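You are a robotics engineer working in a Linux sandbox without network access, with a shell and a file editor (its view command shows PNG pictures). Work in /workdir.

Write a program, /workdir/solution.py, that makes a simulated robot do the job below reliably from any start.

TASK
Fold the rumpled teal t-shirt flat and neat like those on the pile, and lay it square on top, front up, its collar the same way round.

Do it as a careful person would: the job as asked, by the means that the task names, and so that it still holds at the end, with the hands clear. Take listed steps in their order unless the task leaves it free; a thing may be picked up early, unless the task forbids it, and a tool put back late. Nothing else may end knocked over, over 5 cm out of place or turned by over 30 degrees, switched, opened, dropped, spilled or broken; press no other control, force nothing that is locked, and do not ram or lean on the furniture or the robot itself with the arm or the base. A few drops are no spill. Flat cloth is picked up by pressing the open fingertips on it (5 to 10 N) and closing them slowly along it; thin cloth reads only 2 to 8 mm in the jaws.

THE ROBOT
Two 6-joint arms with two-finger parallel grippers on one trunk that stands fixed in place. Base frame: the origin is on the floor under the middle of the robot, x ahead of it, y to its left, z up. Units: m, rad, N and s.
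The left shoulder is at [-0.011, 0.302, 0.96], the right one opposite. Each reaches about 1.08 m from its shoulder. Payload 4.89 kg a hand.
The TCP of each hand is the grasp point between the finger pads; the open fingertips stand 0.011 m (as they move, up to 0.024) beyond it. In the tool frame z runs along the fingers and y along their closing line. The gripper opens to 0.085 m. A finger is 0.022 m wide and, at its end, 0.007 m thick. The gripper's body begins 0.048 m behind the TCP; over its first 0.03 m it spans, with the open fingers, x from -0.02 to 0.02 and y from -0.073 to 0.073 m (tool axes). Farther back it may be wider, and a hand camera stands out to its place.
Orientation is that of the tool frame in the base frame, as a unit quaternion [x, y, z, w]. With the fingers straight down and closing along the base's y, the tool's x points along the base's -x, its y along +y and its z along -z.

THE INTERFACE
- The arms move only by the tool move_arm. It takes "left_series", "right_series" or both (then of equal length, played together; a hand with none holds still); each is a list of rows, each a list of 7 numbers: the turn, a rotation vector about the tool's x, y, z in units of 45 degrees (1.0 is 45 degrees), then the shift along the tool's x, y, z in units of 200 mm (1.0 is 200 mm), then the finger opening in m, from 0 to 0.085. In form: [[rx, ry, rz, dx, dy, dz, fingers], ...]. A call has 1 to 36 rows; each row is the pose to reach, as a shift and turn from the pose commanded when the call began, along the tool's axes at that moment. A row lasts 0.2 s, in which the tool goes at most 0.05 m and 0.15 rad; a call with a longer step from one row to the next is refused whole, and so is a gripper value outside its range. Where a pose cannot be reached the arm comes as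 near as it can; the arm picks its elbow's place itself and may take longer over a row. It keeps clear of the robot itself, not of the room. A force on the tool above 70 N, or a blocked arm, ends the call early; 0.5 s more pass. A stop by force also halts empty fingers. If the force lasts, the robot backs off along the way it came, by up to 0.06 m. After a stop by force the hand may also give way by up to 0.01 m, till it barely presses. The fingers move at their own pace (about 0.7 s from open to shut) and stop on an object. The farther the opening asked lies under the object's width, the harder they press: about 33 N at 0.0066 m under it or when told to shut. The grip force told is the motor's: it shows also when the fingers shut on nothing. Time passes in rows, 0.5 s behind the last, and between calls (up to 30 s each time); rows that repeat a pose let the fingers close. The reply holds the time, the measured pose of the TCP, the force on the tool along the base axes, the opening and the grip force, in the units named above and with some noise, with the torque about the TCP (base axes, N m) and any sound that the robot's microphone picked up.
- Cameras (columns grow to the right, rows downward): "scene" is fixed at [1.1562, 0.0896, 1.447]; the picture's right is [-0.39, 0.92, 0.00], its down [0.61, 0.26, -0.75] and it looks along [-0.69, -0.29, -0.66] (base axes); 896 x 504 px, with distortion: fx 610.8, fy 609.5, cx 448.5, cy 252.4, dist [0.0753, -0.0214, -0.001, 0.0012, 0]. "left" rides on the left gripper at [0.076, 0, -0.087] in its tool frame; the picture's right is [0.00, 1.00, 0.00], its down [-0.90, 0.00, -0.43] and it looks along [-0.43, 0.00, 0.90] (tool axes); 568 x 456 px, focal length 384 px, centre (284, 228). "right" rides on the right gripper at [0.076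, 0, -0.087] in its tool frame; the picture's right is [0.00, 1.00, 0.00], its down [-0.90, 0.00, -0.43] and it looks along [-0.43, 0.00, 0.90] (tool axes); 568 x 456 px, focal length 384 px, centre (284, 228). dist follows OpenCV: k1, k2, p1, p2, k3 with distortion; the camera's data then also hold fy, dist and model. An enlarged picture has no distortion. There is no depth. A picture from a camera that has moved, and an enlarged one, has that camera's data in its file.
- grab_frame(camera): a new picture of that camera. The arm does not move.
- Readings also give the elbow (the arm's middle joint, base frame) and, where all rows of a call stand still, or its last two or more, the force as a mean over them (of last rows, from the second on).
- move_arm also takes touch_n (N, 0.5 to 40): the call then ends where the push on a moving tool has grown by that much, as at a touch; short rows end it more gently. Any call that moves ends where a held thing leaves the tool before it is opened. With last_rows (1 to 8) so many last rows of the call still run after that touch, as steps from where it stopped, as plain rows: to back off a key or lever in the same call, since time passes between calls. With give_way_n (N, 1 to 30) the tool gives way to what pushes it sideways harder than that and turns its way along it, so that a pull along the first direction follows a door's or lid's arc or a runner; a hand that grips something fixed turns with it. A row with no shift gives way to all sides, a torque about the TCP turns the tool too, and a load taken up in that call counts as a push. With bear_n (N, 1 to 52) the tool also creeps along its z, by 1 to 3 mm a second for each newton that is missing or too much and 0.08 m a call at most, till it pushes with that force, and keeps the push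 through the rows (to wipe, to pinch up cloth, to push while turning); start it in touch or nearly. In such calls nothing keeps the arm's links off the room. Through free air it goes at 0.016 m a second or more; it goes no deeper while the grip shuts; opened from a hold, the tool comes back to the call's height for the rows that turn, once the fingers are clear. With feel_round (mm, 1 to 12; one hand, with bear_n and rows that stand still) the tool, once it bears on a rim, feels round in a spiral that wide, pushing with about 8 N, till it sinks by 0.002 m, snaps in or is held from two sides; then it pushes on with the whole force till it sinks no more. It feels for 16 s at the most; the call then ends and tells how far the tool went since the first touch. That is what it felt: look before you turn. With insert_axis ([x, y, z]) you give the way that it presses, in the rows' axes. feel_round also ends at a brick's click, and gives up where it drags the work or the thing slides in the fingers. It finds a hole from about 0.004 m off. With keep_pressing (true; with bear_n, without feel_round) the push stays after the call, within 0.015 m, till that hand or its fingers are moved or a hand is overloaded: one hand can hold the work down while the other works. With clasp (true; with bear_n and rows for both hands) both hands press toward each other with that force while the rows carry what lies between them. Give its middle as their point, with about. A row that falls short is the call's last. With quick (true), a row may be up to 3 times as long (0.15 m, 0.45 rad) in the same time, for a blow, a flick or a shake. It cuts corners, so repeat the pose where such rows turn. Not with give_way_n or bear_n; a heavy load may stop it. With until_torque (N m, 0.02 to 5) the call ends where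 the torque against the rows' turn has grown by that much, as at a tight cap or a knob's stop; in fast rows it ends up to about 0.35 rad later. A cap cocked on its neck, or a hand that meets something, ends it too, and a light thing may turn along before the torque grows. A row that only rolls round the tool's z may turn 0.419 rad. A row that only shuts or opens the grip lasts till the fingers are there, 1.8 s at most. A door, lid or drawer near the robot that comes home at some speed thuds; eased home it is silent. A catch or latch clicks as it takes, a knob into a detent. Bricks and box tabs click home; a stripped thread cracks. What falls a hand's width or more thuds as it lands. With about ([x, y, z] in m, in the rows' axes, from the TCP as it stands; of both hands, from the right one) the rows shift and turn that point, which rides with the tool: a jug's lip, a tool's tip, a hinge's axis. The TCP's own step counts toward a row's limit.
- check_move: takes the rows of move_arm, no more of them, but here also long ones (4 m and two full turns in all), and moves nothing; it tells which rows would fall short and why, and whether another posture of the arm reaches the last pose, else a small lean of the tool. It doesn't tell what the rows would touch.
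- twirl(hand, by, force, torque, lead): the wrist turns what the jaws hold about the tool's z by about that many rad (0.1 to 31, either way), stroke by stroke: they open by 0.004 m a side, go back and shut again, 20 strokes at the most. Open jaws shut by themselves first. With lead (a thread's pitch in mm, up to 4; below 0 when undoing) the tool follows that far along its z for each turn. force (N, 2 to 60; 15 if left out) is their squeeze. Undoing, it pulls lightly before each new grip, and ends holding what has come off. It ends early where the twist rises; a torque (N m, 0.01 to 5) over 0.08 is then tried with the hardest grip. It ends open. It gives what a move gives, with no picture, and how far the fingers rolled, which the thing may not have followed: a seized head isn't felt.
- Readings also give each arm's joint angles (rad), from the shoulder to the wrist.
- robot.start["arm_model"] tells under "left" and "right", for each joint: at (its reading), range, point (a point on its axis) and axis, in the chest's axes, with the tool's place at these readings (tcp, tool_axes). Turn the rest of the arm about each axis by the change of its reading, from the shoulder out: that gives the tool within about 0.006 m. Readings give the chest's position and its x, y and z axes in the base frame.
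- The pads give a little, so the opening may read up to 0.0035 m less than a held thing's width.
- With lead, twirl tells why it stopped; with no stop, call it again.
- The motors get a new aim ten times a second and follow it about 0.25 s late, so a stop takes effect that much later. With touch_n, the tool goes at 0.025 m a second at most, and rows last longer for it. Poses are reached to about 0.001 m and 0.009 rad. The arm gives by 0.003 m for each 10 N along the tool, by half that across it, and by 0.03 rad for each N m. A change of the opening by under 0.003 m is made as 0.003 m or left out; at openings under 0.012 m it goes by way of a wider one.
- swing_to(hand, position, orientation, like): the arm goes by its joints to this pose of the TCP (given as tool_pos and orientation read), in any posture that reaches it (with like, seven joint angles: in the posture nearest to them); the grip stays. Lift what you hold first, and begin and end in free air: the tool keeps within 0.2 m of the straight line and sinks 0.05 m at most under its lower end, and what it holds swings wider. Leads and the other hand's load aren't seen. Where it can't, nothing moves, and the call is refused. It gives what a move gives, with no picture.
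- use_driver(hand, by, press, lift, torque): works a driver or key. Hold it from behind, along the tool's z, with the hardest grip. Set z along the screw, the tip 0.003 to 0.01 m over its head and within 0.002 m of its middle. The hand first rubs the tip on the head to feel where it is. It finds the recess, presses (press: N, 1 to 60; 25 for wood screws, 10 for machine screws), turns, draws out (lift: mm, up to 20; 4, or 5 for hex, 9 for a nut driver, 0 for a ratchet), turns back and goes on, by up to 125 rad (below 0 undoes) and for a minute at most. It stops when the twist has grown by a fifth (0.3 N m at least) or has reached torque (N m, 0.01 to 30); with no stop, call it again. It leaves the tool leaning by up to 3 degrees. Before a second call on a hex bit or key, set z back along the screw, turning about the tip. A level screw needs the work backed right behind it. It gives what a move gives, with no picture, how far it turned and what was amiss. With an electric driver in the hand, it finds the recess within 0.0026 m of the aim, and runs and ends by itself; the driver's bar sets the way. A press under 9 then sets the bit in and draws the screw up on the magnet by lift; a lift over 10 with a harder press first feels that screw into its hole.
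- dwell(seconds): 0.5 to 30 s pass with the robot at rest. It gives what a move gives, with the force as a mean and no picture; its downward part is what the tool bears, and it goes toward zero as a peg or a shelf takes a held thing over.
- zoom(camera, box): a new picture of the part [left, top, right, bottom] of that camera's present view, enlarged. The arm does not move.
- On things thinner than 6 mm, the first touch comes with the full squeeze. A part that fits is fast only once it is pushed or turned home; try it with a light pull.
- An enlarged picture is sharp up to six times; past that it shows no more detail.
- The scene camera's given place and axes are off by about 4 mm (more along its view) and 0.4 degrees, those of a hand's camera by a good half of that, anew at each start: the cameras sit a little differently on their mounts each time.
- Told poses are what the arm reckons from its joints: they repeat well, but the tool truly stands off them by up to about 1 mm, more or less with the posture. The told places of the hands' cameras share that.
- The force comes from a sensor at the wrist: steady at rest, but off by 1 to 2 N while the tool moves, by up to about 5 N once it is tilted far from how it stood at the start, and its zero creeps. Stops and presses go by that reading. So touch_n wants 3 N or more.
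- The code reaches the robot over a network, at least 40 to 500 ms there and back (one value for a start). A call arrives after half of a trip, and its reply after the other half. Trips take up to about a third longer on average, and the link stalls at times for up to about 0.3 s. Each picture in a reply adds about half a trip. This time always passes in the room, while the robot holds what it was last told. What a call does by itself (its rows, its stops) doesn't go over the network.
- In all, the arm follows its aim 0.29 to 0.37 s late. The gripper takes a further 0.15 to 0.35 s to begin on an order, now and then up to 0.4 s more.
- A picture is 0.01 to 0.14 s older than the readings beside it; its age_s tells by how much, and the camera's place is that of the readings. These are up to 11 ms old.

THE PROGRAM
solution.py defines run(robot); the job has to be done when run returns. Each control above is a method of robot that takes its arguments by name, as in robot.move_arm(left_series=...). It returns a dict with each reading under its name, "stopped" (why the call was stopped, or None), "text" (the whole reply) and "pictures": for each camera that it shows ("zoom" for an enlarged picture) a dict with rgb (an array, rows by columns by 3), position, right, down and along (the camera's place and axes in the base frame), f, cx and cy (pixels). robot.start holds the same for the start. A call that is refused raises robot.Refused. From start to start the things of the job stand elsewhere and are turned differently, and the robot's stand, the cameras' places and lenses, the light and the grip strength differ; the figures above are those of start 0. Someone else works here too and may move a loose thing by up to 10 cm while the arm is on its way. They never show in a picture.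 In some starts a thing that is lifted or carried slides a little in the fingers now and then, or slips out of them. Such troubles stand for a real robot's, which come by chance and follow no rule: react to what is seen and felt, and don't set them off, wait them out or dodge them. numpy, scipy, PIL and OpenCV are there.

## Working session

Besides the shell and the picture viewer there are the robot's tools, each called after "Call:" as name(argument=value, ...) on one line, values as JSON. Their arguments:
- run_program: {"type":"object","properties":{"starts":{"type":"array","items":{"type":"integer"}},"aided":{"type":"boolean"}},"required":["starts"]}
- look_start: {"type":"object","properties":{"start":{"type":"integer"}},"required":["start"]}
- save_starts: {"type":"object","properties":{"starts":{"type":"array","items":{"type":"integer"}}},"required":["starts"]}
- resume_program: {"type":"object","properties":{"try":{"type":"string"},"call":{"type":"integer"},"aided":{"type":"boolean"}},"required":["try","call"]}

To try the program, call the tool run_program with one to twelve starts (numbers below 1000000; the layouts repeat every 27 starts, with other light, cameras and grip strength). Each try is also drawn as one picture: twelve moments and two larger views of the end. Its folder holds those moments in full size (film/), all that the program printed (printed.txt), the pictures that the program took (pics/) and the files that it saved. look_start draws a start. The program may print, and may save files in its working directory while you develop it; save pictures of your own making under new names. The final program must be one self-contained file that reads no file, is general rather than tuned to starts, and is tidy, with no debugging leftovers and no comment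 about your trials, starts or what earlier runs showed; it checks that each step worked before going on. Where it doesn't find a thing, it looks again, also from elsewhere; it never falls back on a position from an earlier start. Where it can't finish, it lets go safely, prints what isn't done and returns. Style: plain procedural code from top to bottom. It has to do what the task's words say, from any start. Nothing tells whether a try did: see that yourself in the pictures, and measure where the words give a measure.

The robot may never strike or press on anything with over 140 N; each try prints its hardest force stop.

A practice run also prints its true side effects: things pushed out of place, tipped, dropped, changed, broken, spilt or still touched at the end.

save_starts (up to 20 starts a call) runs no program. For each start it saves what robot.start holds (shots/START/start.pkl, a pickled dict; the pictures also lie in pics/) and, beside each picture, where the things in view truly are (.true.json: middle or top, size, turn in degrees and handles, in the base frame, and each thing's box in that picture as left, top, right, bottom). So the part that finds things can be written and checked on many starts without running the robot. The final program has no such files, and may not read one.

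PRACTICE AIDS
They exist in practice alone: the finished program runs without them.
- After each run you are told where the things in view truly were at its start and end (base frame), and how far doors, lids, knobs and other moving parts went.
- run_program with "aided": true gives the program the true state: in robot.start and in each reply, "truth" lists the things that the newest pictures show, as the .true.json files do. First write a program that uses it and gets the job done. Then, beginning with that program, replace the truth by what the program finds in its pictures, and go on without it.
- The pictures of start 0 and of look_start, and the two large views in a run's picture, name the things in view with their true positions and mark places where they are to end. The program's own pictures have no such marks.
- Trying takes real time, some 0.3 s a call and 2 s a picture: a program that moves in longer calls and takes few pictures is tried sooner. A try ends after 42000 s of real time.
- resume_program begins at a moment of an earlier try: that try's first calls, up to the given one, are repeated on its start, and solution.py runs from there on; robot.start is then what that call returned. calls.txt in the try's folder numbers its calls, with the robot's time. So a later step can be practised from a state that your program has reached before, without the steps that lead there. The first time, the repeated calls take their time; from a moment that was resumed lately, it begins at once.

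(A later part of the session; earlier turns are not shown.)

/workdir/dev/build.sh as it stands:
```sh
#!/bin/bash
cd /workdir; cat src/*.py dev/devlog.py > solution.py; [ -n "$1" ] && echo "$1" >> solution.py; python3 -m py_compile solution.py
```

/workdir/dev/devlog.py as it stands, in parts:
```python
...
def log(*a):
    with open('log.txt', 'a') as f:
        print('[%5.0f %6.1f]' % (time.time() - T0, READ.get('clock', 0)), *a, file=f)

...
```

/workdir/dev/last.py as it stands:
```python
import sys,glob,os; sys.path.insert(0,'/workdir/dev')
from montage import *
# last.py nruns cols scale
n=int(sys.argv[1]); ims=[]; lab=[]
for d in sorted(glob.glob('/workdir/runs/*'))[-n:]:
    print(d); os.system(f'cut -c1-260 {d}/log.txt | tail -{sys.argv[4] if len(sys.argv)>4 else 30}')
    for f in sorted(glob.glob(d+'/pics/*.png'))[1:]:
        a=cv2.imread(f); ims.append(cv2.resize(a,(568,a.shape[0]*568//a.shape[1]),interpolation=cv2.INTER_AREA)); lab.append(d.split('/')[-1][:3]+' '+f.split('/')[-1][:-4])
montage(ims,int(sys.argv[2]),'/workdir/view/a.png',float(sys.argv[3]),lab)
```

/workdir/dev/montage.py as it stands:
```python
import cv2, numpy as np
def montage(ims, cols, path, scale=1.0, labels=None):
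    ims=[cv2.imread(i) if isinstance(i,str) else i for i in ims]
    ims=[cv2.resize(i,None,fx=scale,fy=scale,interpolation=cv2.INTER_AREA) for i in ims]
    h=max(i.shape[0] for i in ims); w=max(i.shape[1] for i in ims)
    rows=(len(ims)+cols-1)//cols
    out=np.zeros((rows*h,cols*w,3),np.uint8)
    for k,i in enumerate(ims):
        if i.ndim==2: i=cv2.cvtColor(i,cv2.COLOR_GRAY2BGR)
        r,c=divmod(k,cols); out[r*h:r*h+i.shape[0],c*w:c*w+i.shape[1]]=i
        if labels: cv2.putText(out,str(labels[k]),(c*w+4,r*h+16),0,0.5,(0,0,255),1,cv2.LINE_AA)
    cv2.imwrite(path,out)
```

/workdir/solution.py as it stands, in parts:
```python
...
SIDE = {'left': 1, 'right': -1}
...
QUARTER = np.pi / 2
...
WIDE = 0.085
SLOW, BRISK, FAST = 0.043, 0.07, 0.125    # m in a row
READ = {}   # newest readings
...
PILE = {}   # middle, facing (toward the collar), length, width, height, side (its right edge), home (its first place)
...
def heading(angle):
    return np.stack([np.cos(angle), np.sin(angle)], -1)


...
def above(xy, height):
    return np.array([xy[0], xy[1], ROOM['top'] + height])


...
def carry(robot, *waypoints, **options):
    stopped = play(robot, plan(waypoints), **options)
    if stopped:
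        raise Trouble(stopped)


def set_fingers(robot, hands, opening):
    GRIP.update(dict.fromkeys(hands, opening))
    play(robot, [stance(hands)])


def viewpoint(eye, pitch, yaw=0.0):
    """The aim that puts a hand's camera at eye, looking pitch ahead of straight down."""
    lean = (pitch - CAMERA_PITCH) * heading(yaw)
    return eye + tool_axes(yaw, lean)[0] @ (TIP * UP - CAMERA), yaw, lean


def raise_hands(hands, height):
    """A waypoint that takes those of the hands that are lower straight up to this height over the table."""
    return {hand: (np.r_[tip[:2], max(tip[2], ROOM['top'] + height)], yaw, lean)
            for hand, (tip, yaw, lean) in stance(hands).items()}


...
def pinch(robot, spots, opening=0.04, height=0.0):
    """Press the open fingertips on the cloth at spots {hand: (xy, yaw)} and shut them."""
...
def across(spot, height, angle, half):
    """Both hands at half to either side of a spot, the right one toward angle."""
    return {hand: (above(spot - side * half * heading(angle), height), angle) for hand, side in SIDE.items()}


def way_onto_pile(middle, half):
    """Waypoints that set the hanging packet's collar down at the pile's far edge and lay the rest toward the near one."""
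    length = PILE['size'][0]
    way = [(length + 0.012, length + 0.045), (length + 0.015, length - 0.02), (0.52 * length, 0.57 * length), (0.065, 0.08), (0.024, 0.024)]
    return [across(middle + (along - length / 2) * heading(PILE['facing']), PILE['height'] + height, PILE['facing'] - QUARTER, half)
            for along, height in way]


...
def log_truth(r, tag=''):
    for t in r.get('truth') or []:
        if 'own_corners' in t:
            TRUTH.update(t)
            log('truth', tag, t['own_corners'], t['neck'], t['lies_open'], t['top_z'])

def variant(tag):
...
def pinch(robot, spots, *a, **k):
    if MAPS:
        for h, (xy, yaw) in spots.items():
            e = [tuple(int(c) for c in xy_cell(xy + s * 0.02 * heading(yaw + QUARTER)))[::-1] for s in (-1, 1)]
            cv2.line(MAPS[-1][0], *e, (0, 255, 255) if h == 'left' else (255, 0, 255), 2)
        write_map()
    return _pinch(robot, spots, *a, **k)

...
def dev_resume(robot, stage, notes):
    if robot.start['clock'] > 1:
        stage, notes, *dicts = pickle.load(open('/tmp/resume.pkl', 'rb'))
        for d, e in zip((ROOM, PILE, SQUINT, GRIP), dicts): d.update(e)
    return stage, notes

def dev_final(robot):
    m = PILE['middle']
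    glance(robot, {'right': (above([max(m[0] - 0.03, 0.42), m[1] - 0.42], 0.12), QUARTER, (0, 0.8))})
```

View /workdir/view/b.png

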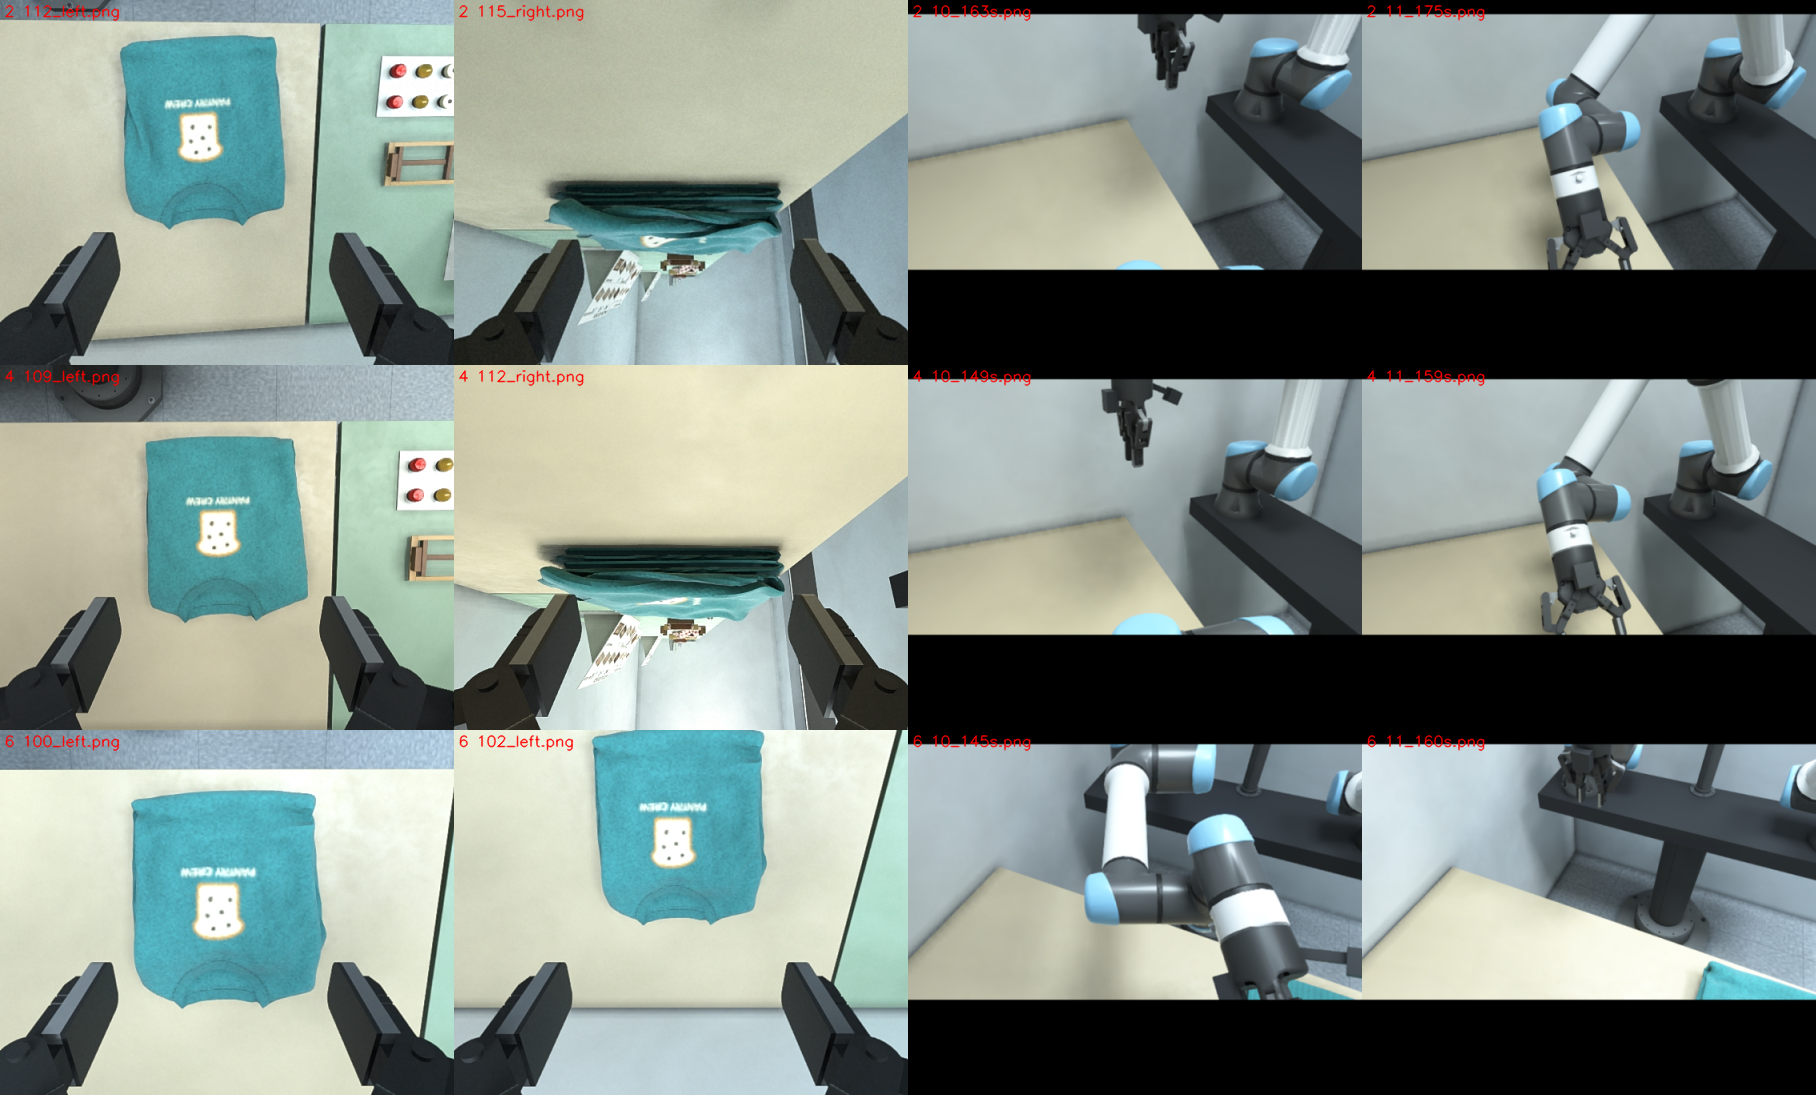

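View /workdir/view/a.png

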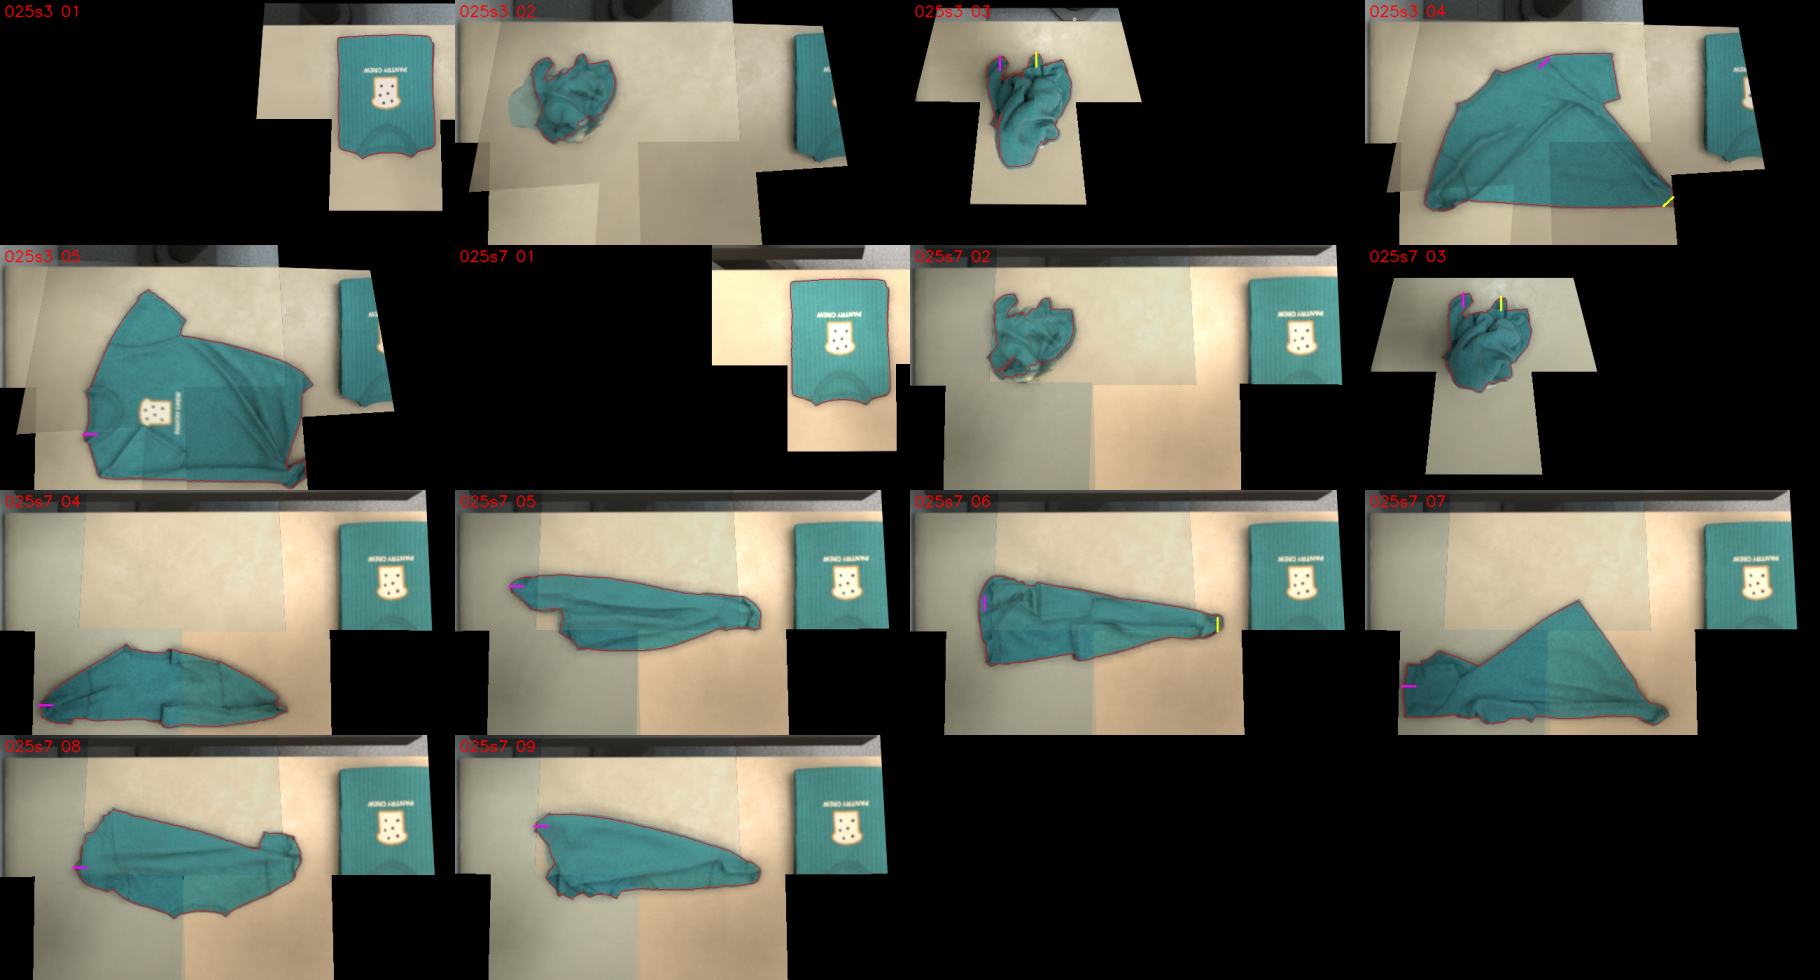

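```bash
cd /workdir; F="sed 's/array//g; s/  */ /g; s/F\[[^]]*\]//g; s/ g[0-9.]*//g'"; cat > dev/lg <<'EOF'
#!/bin/bash
# lg run t0 t1
awk -v a=$2 -v b=$3 '{s=$0; sub(/^\[ *[0-9]+ +/,"",s); t=s+0; if(t>=a&&t<=b) print s}' /workdir/runs/$1/log.txt | sed 's/array//g; s/  */ /g; s/ g[0-9.]*//g; s/\[ /[/g; s/ \]/]/g; s/0\././g' | cut -c1-${4:-220}
EOF
chmod +x dev/lg; echo 020; dev/lg 020_start3 0 1000 | tail -22; echo 025_2;  dev/lg 025_start2 103 161 | grep -v -e pile; echo 025_7; dev/lg 025_start7 21 44; echo 025_0; dev/lg 025_start0 0 30 | grep move
```

```text
020
113.8] variant 0 1798970943.8691072
116.8] move 10 q l [.589 -.127 .747] ln[-. -.01] off .004 F[-1.1, -.1, 5.9] w.0503 r [.824 -.128 .745] ln[. -.] off .002 F[-.9, .2, 4.4] w.0503 
119.0] move 1 l [.591 -.126 .749] ln[. .] off .005 F[-1.9, -.2, 13.8] w.0068 r [.825 -.127 .747] ln[-. .] off .002 F[.3, -.7, 7.2] w.0068 
128.0] move 36 l [.558 .505 .999] ln[.15 .] off .006 F[.1, -.7, .6] w.0065 r [.557 .267 1.001] ln[.21 .08] off .004 F[.0, .7, .0] w.0053 
131.1] move 11 l [.365 .506 .808] ln[.41 -.72] off .007 F[1.3, -2.4, .7] w.0065 r [.36 .267 .803] ln[.42 .03] off .001 F[.8, 1.4, 1.1] w.0056 ['left hand out of reach, approached as far as the arm can: row 11 (row 11: jo
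133.7] move 1 l [.365 .506 .808] ln[.4 -.72] off .000 F[.6, -1.0, .6] w.0405 r [.359 .268 .803] ln[.42 .03] off .001 F[.0, .2, .2] w.0405 
134.7] move 3 l [.364 .506 .808] ln[.4 -.72] off .035 F[.9, -1.2, .6] w.0405 r [.35 .267 .807] ln[.35 .09] off .018 F[-.1, .2, .0] w.0405 ['left hand out of reach, approached as far as the arm can: row 1 (row 1: joint 6 
138.2] move 13 q l [.522 .388 1.119] ln[-.35 -.01] off .003 F[-.5, -.8, 1.0] w.0852 r [.489 -.014 .86] ln[-. .81] off .001 F[1.0, .1, .0] w.0852 
138.2] truth left [[.653, .522, .788], [.645, .285, .785], [.58, .431, .795], [.558, .35, .785]] [.687, .376, .781] .29 .818
138.2] truth right [[.653, .522, .788], [.645, .285, .785], [.58, .431, .795], [.558, .35, .785]] [.687, .376, .781] .29 .818
025_2
103.5] move 8 q l [.609 .116 1.296] ln[-.09 -.06] off .001 F[-.8, .3, .5] w.0851 r [.609 -.303 1.295] ln[-.21 -.] off .003 F[-1.1, -.1, -.4] w.0848 
103.5] truth right [[.678, .21, .753], [.8, .212, .759], [.687, -.335, .746], [.812, -.315, .764]] [.764, -.447, .742] .53 .775
103.5] look .178 cut .0 print .0 side .352
103.5] strip [.757 -.125] 1.595 [.681 .283] .92 width .274 taper .005
103.5] pinch {'left': (([.639, .194]), .02, -.05), 'right': (([.868, .199]), .02, .17)} .0
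107.6] move 10 q r [.87 .197 .748] ln[.53 .09] off .003 F[1.4, 1.2, 4.2] w.0403 l [.639 .192 .75] ln[.54 -.04] off .004 F[-1.2, 2.2, 7.1] w.0403 
109.7] move 1 r [.868 .199 .749] ln[.53 .1] off .002 F[1.7, .5, 6.7] w.0069 l [.639 .193 .751] ln[.55 -.03] off .003 F[-.1, -.2, 11.7] w.0063 
115.4] move 24 l [.654 -.387 .758] ln[.25 -.25] off .009 F[.7, 1.1, 3.3] w.0053 r [.883 -.382 .766] ln[-. -.] off .001 F[-1.0, .5, .1] w.0069 
117.0] move 1 l [.654 -.387 .757] ln[.25 -.25] off .001 F[.5, 1.1, 2.3] w.0353 r [.882 -.383 .766] ln[-.01 -.01] off .000 F[-.5, .4, -.1] w.0347 
118.3] move 2 l [.654 -.428 .767] ln[.28 -.45] off .000 F[.2, 1.7, .2] w.0353 r [.883 -.422 .767] ln[-. -.13] off .001 F[.4, .5, -.7] w.0347 
118.3] === stage 3 {'touched': True, 'trailed': 0}
121.0] move 8 q l [.611 .119 1.294] ln[-.09 -.06] off .005 F[-.5, -.3, -.2] w.0851 r [.611 -.302 1.297] ln[-.22 .] off .002 F[-1.0, -.4, -.7] w.0851 
121.0] truth right [[.694, -.426, .746], [.819, -.445, .744], [.689, -.325, .745], [.811, -.301, .759]] [.767, -.437, .742] .27 .788
121.0] look .088 cut .0 print .0 side .35
121.0] packet [.762 -.28] 1.594 [.35 .281] .89
123.8] move 5 q l [.668 .486 1.13] ln[-.35 -.] off .002 F[-.2, -.3, -.1] w.0851 
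123.8] shift .07500000000000001
126.7] move 8 q l [.662 .671 .742] ln[-. -.29] off .003 F[.5, .5, .2] w.0851 
129.6] move 10 l [.661 .61 .85] ln[.01 -.3] off .001 F[.3, .5, .0] w.0851 
132.0] move 7 q l [.666 .401 1.132] ln[-.35 .01] off .001 F[-.8, .0, .6] w.0851 
132.0] pinch {'left': (([.639, -.123]), .02, .02), 'right': (([.881, -.13]), .02, .02)} .0
135.4] move 10 q r [.882 -.129 .746] ln[. -.01] off .003 F[-.4, .6, 4.7] w.0505 l [.642 -.125 .747] ln[-. -.01] off .005 F[-1.1, .8, 5.3] w.0505 
137.4] move 1 r [.881 -.13 .748] ln[.01 .] off .004 F[.5, .0, 9.7] w.0069 l [.64 -.124 .749] ln[.01 .] off .005 F[-.2, 2.4, 15.2] w.0076 
146.2] move 36 l [.855 .532 1.167] ln[.12 .] off .008 F[-.4, -2.1, .3] w.0063 r [.87 .288 1.17] ln[.92 .85] off .007 F[2.0, 3.8, -1.4] w.0053 
15.3] move 16 l [.51 .518 .797] ln[.01 .] off .003 F[2.1, -.5, 3.1] w.0063 r [.521 .275 .799] ln[.01 .01] off .003 F[1.0, .9, 1.7] w.005 
152.4] move 1 l [.51 .519 .797] ln[.01 .01] off .001 F[.2, -.2, .6] w.0356 r [.52 .275 .798] ln[-. .01] off .001 F[-.2, .6, .0] w.0347 
154.7] move 7 q l [.511 .52 1.038] ln[-.01 -.01] off .002 F[-.1, .6, -.7] w.0356 r [.5 -.2 1.09] ln[. .01] off .000 F[.4, .3, -.4] w.0347 
154.7] === stage 4 {'touched': True, 'trailed': 0}
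156.9] move 3 q l [.673 .401 1.132] ln[-.35 .] off .001 F[-.2, -.5, .1] w.0851 
158.6] move 2 q l [.67 .405 1.171] ln[-.35 .] off .001 F[-.6, -.2, .5] w.0851 
16.7] move 2 q l [.671 .405 1.271] ln[-.2 -.] off .001 F[-.4, -.4, -.1] w.0851 
16.7] stacked ((([.672, .406]), -3.0531133177191805e-16), ([.37 , .326]), .8607693583153707)
025_7
21.1] move 5 q r [.365 -.273 1.025] ln[-.09 .] off .000 F[.3, .2, .1] w.0851 
21.1] truth right [[.284, -.215, .745], [.43, -.27, .747], [.273, -.34, .742], [.352, -.183, .741]] [.516, -.357, .746] .14 .905
21.1] end [.276 -.334] 32.480000000000004 .061 -3.06
21.1] end [.287 -.219] 7.48 .025 2.81
21.1] pinch {'left': (([.301, -.224]), -1.57, -1.5), 'right': (([.29 , -.332]), 1.57, .9)} .0
24.4] move 10 q r [.291 -.333 .749] ln[-.29 -.38] off .003 F[.3, -1.2, 1.2] w.0456 l [.303 -.224 .75] ln[.06 -.66] off .003 F[1.0, .4, 6.9] w.0456 
26.5] move 1 r [.291 -.332 .751] ln[-.3 -.38] off .004 F[3.5, -2.0, 19.5] w.0045 l [.302 -.224 .752] ln[.05 -.66] off .003 F[3.0, .2, 13.6] w.0036 
3.2] move 14 q l [.275 .089 1.327] ln[-.01 .01] off .007 F[.1, -.2, -1.3] w.0031 r [.273 -.361 1.324] ln[-.33 .01] off .008 F[.6, .5, -.2] w.0036 
31.6] move 3 l [.275 .168 1.29] ln[. .] off .000 F[.4, -.8, -1.4] w.0031 r [.275 -.432 1.291] ln[-.33 -.] off .001 F[1.3, 1.1, .0] w.0036 
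32.8] move 2 l [.275 .207 1.29] ln[-. -.] off .001 F[.3, -2.0, -.9] w.0031 r [.275 -.472 1.29] ln[-.33 -.14] off .000 F[1.0, 2.5, -.8] w.0036 
34.0] move 2 l [.274 .228 1.29] ln[-.05 .] off .000 F[.3, -6.4, -.7] w.0031 r [.275 -.491 1.29] ln[-.35 -.31] off .001 F[1.6, 5.5, -1.0] w.0036 
38.9] move 20 l [.767 .224 .753] ln[-. .01] off .006 F[-.9, -3.8, .5] w.0031 r [.769 -.482 .753] ln[-.01 -.37] off .002 F[.2, 3.6, 1.0] w.0036 
41.0] move 1 l [.767 .224 .752] ln[-. .01] off .001 F[.6, .0, -.4] w.0353 r [.769 -.482 .753] ln[-.01 -.37] off .001 F[.4, .0, .2] w.0347 
41.0] === stage 0 {'touched': True, 'trailed': 0}
43.6] move 8 q l [.446 .118 1.291] ln[-.37 .] off .001 F[.7, .6, -.8] w.0851 r [.445 -.302 1.289] ln[-.37 -.] off .002 F[.9, -.1, -.3] w.0848 
43.6] truth right [[.757, .199, .756], [.73, -.08, .771], [.739, -.5, .749], [.712, .152, .741]] [.597, -.17, .742] .33 .797
43.6] look .11 cut .0 print .0 side .358
43.6] near half (([.818, -.504]), 1.4907963267948965) .0124 (([.808, -.524]), 1.2407963267948965) .0092 .512396694214876
43.6] collar (([.808, -.374]), 3.108407346410212) .0048
43.6] pinch {'right': (([.748, -.481]), 0, -.6)} .0
025_0
1.9] move 5 q l [.447 .42 1.356] ln[-.24 -.] off .000 F[.3, .7, -.1] w.0851 r [.447 -.22 1.356] ln[-.24 .] off .000 F[2.0, .0, -.2] w.0851 
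5.6] move 7 q l [.52 .376 1.248] ln[-.01 -.45] off .001 F[-1.6, 2.5, 1.7] w.0851 r [.52 -.179 1.249] ln[-.01 -.45] off .001 F[1.2, .6, -1.0] w.0851 
9.8] move 10 q l [.52 .333 1.249] ln[.01 .45] off .001 F[1.3, .8, -1.1] w.0851 r [.52 -.222 1.249] ln[.01 .45] off .000 F[1.0, -1.0, 1.1] w.0851 
13.5] move 7 q l [.74 .127 .762] ln[. .] off .003 F[-.5, 1.1, .4] w.0 r [.52 -.221 1.249] ln[-. .] off .001 F[.6, .3, .2] w.0851 
15.6] move 3 {'touch_n': 4} stopped in row 1 (left hand): the force on the tool changed by as much as was asked; the c l [.74 .127 .742] ln[. .] off .091 F[.2, 1.1, 1.5] w.0 
17.1] move 1 q l [.74 .127 .86] ln[.01 .] off .001 F[-.8, .6, .2] w.0 
19.1] move 5 q l [.737 .486 1.138] ln[-.17 -.] off .002 F[-.2, .6, .7] w.0848 
21.7] move 7 q stopped in row 6 (right hand): the arm was blocked; the commanded pose is now the measured l [.673 .058 1.246] ln[.03 -.06] off .253 F[-.3, .2, .7] w.0848 r [.59 -.459 1.288] ln[-.01 .01] off .159 F[.2, -2
```

View /workdir/runs/025_start7/film.png

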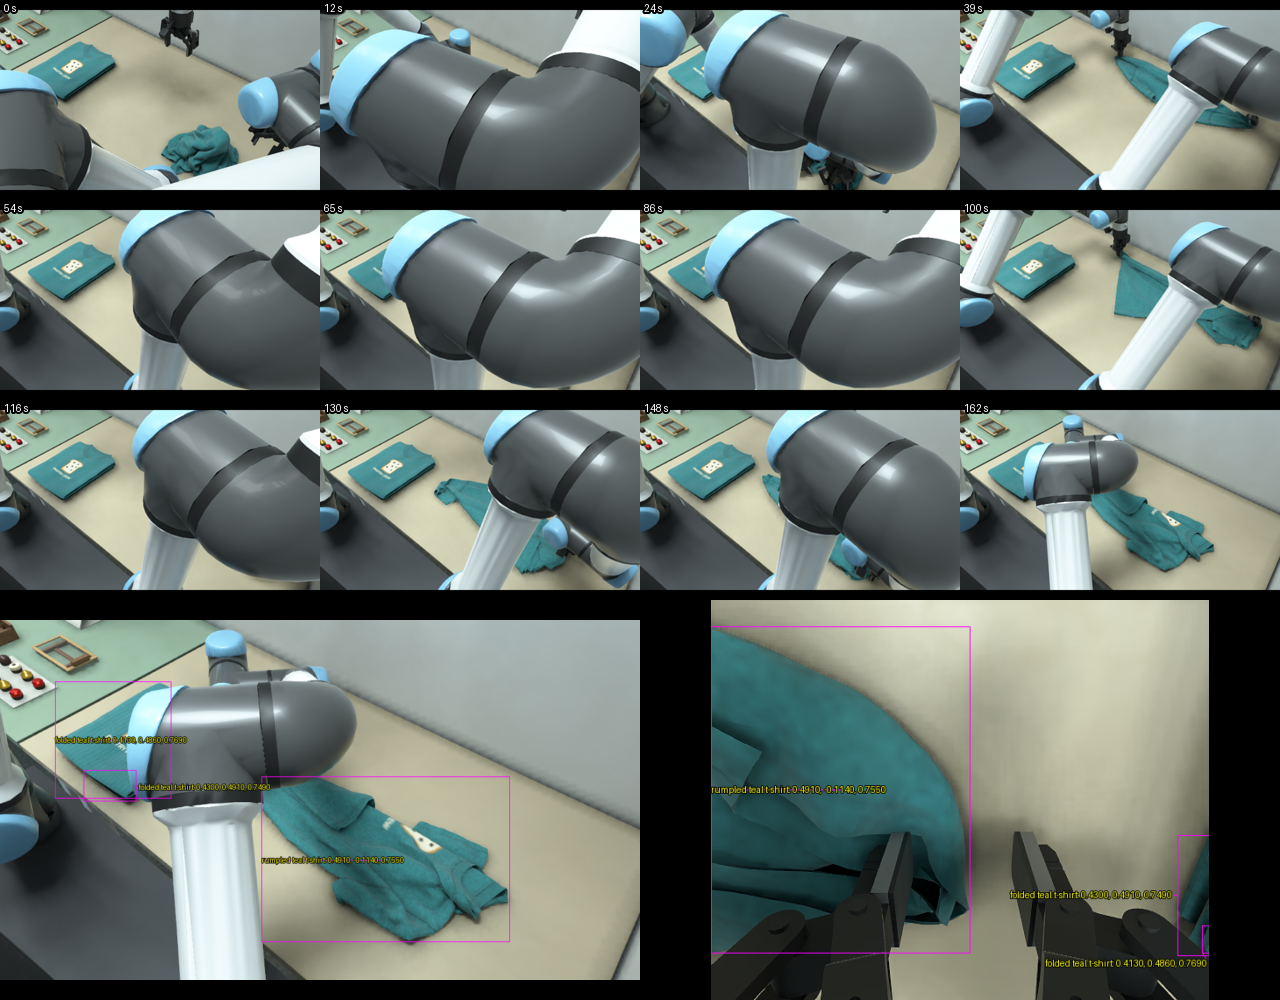

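```bash
cd /workdir; ls runs | grep -v 017_ | tr '\n' ' '; for r in 013 014 015 016 018 019 021 022 024; do for d in runs/${r}_*; do echo; echo $d $(ls $d/pics/*.png | wc -l); grep -E 'truth|snap' $d/log.txt | tail -1 | cut -c1-200; done; done; python3 - <<'EOF'
import sys,glob; sys.path.insert(0,'/workdir/dev')
from montage import *
ims=[];lab=[]
for r in '013 014 015 016 018 019 020 021 022'.split():
  for d in glob.glob(f'/workdir/runs/{r}_*'):
    for f in sorted(glob.glob(d+'/pics/*.png'))[-3:]:
        a=cv2.imread(f); ims.append(cv2.resize(a,(568,a.shape[0]*568//a.shape[1]),interpolation=cv2.INTER_AREA)); lab.append(f'{r} '+f.split('/')[-1])
montage(ims,6,'/workdir/view/b.png',0.55,lab)
EOF
```

```text
002_start1 004_start3 005_start0 005_start1 005_start10 005_start11 005_start12 005_start2 005_start4 005_start5 005_start6 005_start7 005_start8 005_start9 006_start11 006_start13 006_start15 006_start16 006_start3 006_start9 007_start3 008_start3 009_start3 010_start3 011_start3 012_start3 013_start3 014_start3 015_start3 016_start3 018_start3 019_start3 020_start3 021_start3 022_start3 023_start3 024_start3 025_start0 025_start2 025_start3 025_start4 025_start6 025_start7 
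runs/013_start3 3
[  142   85.7] snap right [[0.514, 0.22, 0.742], [0.759, 0.192, 0.752], [0.65, -0.344, 0.752], [0.379, -0.317, 0.742]] [0.731, -0.444, 0.742] 0.71 0.783

runs/014_start3 3
[  393  113.6] snap right [[0.639, -0.438, 0.747], [0.751, -0.436, 0.744], [0.63, -0.326, 0.746], [0.769, -0.293, 0.758]] [0.702, -0.438, 0.742] 0.26 0.785

runs/015_start3 5
[  554  137.0] snap right [[0.658, 0.522, 0.778], [0.658, 0.302, 0.79], [0.616, 0.398, 0.791], [0.565, 0.355, 0.787]] [0.708, 0.381, 0.761] 0.28 0.833

runs/016_start3 6
[  310  137.3] snap right [[0.517, 0.532, 0.779], [0.505, 0.312, 0.784], [0.596, 0.433, 0.797], [0.579, 0.346, 0.807]] [0.516, 0.383, 0.781] 0.2 0.847

runs/018_start3 1

runs/019_start3 4
[  119  112.0] truth right [[0.612, 0.221, 0.749], [0.727, 0.207, 0.747], [0.642, 0.19, 0.758], [0.698, 0.132, 0.745]] [0.725, 0.238, 0.752] 0.27 0.791

runs/021_start3 1

runs/022_start3 5
[  327  146.0] truth right [[0.642, 0.491, 0.786], [0.624, 0.265, 0.745], [0.575, 0.42, 0.796], [0.546, 0.34, 0.785]] [0.658, 0.374, 0.788] 0.27 0.817

runs/024_start3 5
[  615  121.4] truth right [[0.671, 0.283, 0.781], [0.662, 0.481, 0.781], [0.619, 0.458, 0.803], [0.603, 0.324, 0.784]] [0.645, 0.372, 0.781] 0.28 0.824
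```

View /workdir/view/b.png

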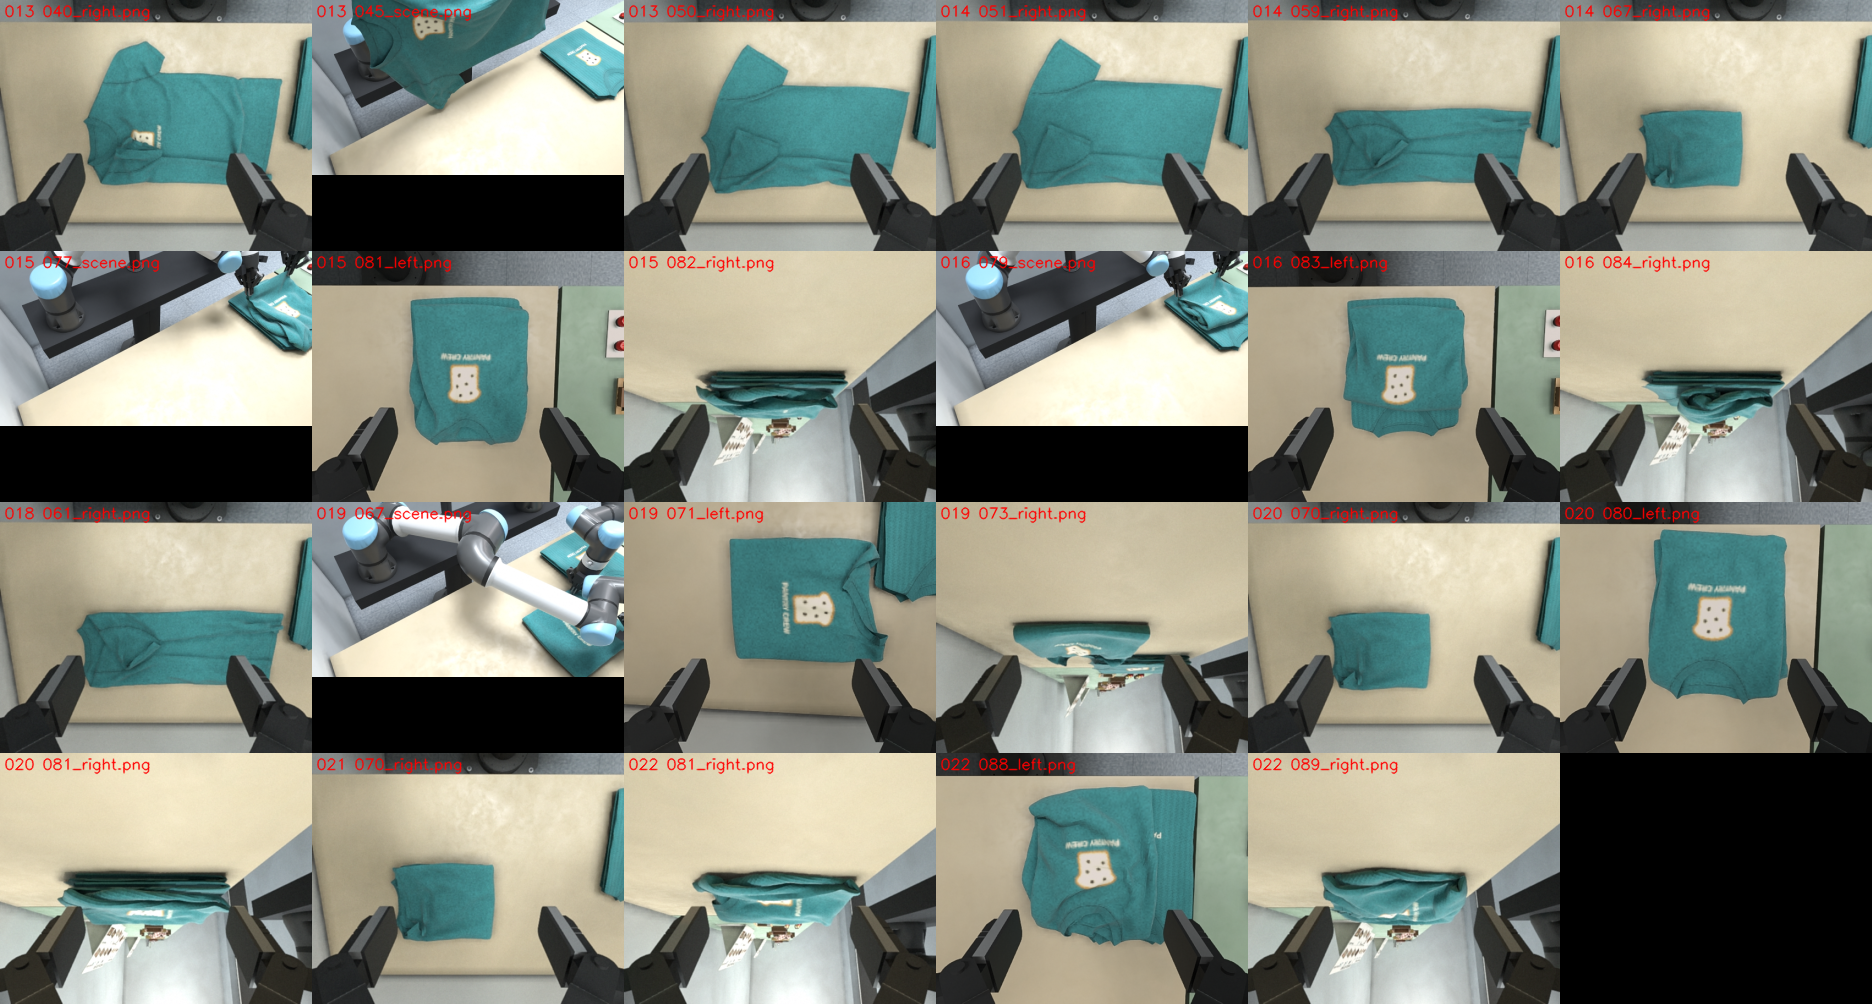

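```bash
cd /workdir; grep -n -E '10[4-9]\.|11[0-9]\.' runs/025_start4/calls.txt | cut -c1-80; ls runs/025_start4/*.pkl; cp runs/025_start4/ck_0106.5.pkl /tmp/resume.pkl
cat > dev/e.py <<'EOF'

def snap(robot, *cams):
    for c in cams:
        r = robot.grab_frame(camera=c)
    log_truth(r, cams[-1])

def run(robot):
    READ.update(robot.start)
    dev_resume(robot, 0, 0)
    PILE.update(middle=np.array([0.617, 0.453]), facing=0.0487, height=0.036)
    k = variant('g1')
    half = [0.12, 0.075, 0.095][k]
    angle, fold, middle = 1.597, np.array([0.7605, -0.123]), np.array([0.766, -0.276])
    pinch(robot, {h: (a[0][:2], a[1]) for h, a in across(fold, 0, angle - QUARTER, half).items()}, opening=0.05, height=0.001)
    half += 0.001
    way = way_onto_pile(PILE['middle'], half)
    high = 0.35 + PILE['height'] + 0.05
    lift = [across(fold - back * heading(angle), height, angle - QUARTER, half) for back, height in ((0.012, 0.08), (0.12, 0.26), (0.17, 0.40))]
    midway = across((middle + PILE['middle']) / 2, high, (angle + PILE['facing']) / 2 - QUARTER, half)
    carry(robot, *lift[:2]); snap(robot, 'scene')
    carry(robot, lift[2]); snap(robot, 'scene', 'left', 'right')
    carry(robot, midway, way[0], settle=1); snap(robot, 'left', 'right')
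    carry(robot, way[1]); snap(robot, 'left', 'right')
    carry(robot, way[2]); snap(robot, 'left')
    carry(robot, *way[3:])
    set_fingers(robot, SIDE, 0.035)
    carry(robot, raise_hands(SIDE, 0.16), {'left': viewpoint(above(PILE['middle'], 0.52), 0.1), 'right': (above([0.5, -0.2], 0.35), 0)}, pace=FAST)
    dev_final(robot)
    set_fingers(robot, SIDE, WIDE); snap(robot, 'left')
EOF
dev/build.sh; cat dev/e.py >> solution.py
```

```text
58:58 105.3 s move_arm
59:59 106.5 s move_arm
60:60 108.9 s move_arm
61:61 109.0 s grab_frame
62:62 109.2 s grab_frame
63:63 111.3 s move_arm
64:64 111.4 s grab_frame
65:65 114.0 s move_arm
66:66 116.6 s move_arm
67:67 118.8 s move_arm
68:68 118.9 s grab_frame
runs/025_start4/ck_0014.7.pkl
runs/025_start4/ck_0038.8.pkl
runs/025_start4/ck_0058.2.pkl
runs/025_start4/ck_0075.9.pkl
runs/025_start4/ck_0090.2.pkl
runs/025_start4/ck_0106.5.pkl
runs/025_start4/ck_0141.8.pkl
```

Call:
resume_program(try="runs/025_start4", call=68, aided=true)

```text
start 4: the program ran to its end; ended at 150 s after 23 calls; force stops 0; side effects: none; picture: runs/026_start4/film.png
truly, at the start (base frame, m): rumpled teal t-shirt middle [0.655, -0.273, 0.783], its own corners (two of the hem, then the upper outer ends) [[0.524, -0.257, 0.745], [0.681, -0.264, 0.747], [0.553, -0.379, 0.742], [0.579, -0.204, 0.741]], the middle of its top edge [0.79, -0.32, 0.746], 14% lying open
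truly, at the end (base frame, m): rumpled teal t-shirt middle [0.609, 0.456, 0.792], its own corners (two of the hem, then the upper outer ends) [[0.734, 0.597, 0.78], [0.748, 0.366, 0.784], [0.689, 0.456, 0.791], [0.71, 0.476, 0.789]], the middle of its top edge [0.796, 0.446, 0.781], 32% lying open; folded teal t-shirt middle [0.618, 0.452, 0.769], turned -87.0 degrees; folded teal t-shirt middle [0.633, 0.46, 0.749], turned -90.0 degrees
```

Call:
resume_program(try="runs/025_start4", call=68, aided=true)

```text
start 4: the program crashed; ended at 138 s after 12 calls; force stops 0; side effects: shirt is still touched; picture: runs/027_start4/film.png
truly, at the start (base frame, m): rumpled teal t-shirt middle [0.655, -0.273, 0.783], its own corners (two of the hem, then the upper outer ends) [[0.524, -0.257, 0.745], [0.681, -0.264, 0.747], [0.553, -0.379, 0.742], [0.579, -0.204, 0.741]], the middle of its top edge [0.79, -0.32, 0.746], 14% lying open
truly, at the end (base frame, m): rumpled teal t-shirt middle [0.814, 0.463, 0.98], its own corners (two of the hem, then the upper outer ends) [[0.796, 0.596, 0.816], [0.831, 0.377, 0.836], [0.836, 0.449, 0.898], [0.831, 0.49, 0.869]], the middle of its top edge [0.851, 0.425, 0.798], 8% lying open; folded teal t-shirt middle [0.618, 0.452, 0.769], turned -87.0 degrees; folded teal t-shirt middle [0.633, 0.46, 0.749], turned -90.0 degrees
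Traceback (most recent call last):
  File "solution.py", line 1028, in run
    carry(robot, way[1]); snap(robot, 'left', 'right')
    ~~~~~^^^^^^^^^^^^^^^
  File "solution.py", line 204, in carry
    raise Trouble(stopped)
<run_path>.Trouble: an arm fell short of its aim
```

```bash
cd /workdir; for r in 026 027; do dev/lg ${r}_start4 0 1000 150 | grep -E 'truth|variant|move 1 '; done; python3 dev/last.py 2 6 0.55 0
```

```text
118.9] variant 0 1798976243.2882004
124.4] move 1 r [.881 -.119 .749] ln[.01 .01] off .005 F[-1.2, -2.3, 15.9] w.008 l [.642 -.128 .75] ln[.07 .] off .006 F[-.6, .3, 13.9] w.0068 
126.5] truth scene [[.7, -.362, .746], [.831, -.363, .749], [.695, -.269, .771], [.83, -.276, .794]] [.77, -.376, .742] .13 1.009
128.4] truth right [[.665, -.297, .84], [.879, -.281, .832], [.757, -.277, .885], [.801, -.303, .91]] [.778, -.252, .8] .07 1.158
134.9] truth right [[.788, .578, .875], [.83, .37, .886], [.788, .448, .935], [.822, .481, .921]] [.824, .424, .85] .08 1.203
136.6] truth right [[.793, .579, .808], [.828, .366, .818], [.801, .447, .866], [.828, .483, .853]] [.835, .427, .782] .08 1.138
139.1] truth left [[.771, .582, .771], [.786, .367, .783], [.709, .451, .785], [.735, .473, .783]] [.826, .439, .742] .2 1.0
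143.2] move 1 l [.456 .567 .8] ln[. .] off .000 F[.4, .4, .2] w.035 r [.468 .324 .8] ln[. -.] off .001 F[.7, .5, .8] w.035 
147.8] truth right [[.734, .597, .78], [.748, .366, .784], [.689, .456, .791], [.71, .476, .789]] [.796, .446, .781] .32 .819
149.7] move 1 l [.651 .453 1.131] ln[-.34 .] off .000 F[.2, .2, -.6] w.0851 r [.588 .032 .859] ln[. .8] off .000 F[-.6, 2.5, .3] w.0851 
149.7] truth left [[.734, .597, .78], [.748, .366, .784], [.689, .456, .791], [.71, .476, .789]] [.796, .446, .781] .32 .819
118.9] variant 1 1798976733.855276
124.1] move 1 r [.836 -.121 .749] ln[. .] off .005 F[-.7, -3.0, 16.7] w.0072 l [.686 -.125 .752] ln[.37 .01] off .005 F[1.0, 2.3, 12.2] w.0065 
127.1] truth scene [[.698, -.358, .746], [.829, -.352, .751], [.691, -.269, .775], [.827, -.271, .793]] [.769, -.371, .742] .12 1.013
13.1] truth right [[.664, -.31, .843], [.862, -.294, .843], [.704, -.289, .919], [.813, -.301, .924]] [.773, -.272, .798] .07 1.161
136.5] truth right [[.788, .596, .879], [.818, .402, .872], [.823, .47, .943], [.78, .46, .937]] [.833, .461, .84] .07 1.202
/workdir/runs/026_start4
/workdir/runs/027_start4
```

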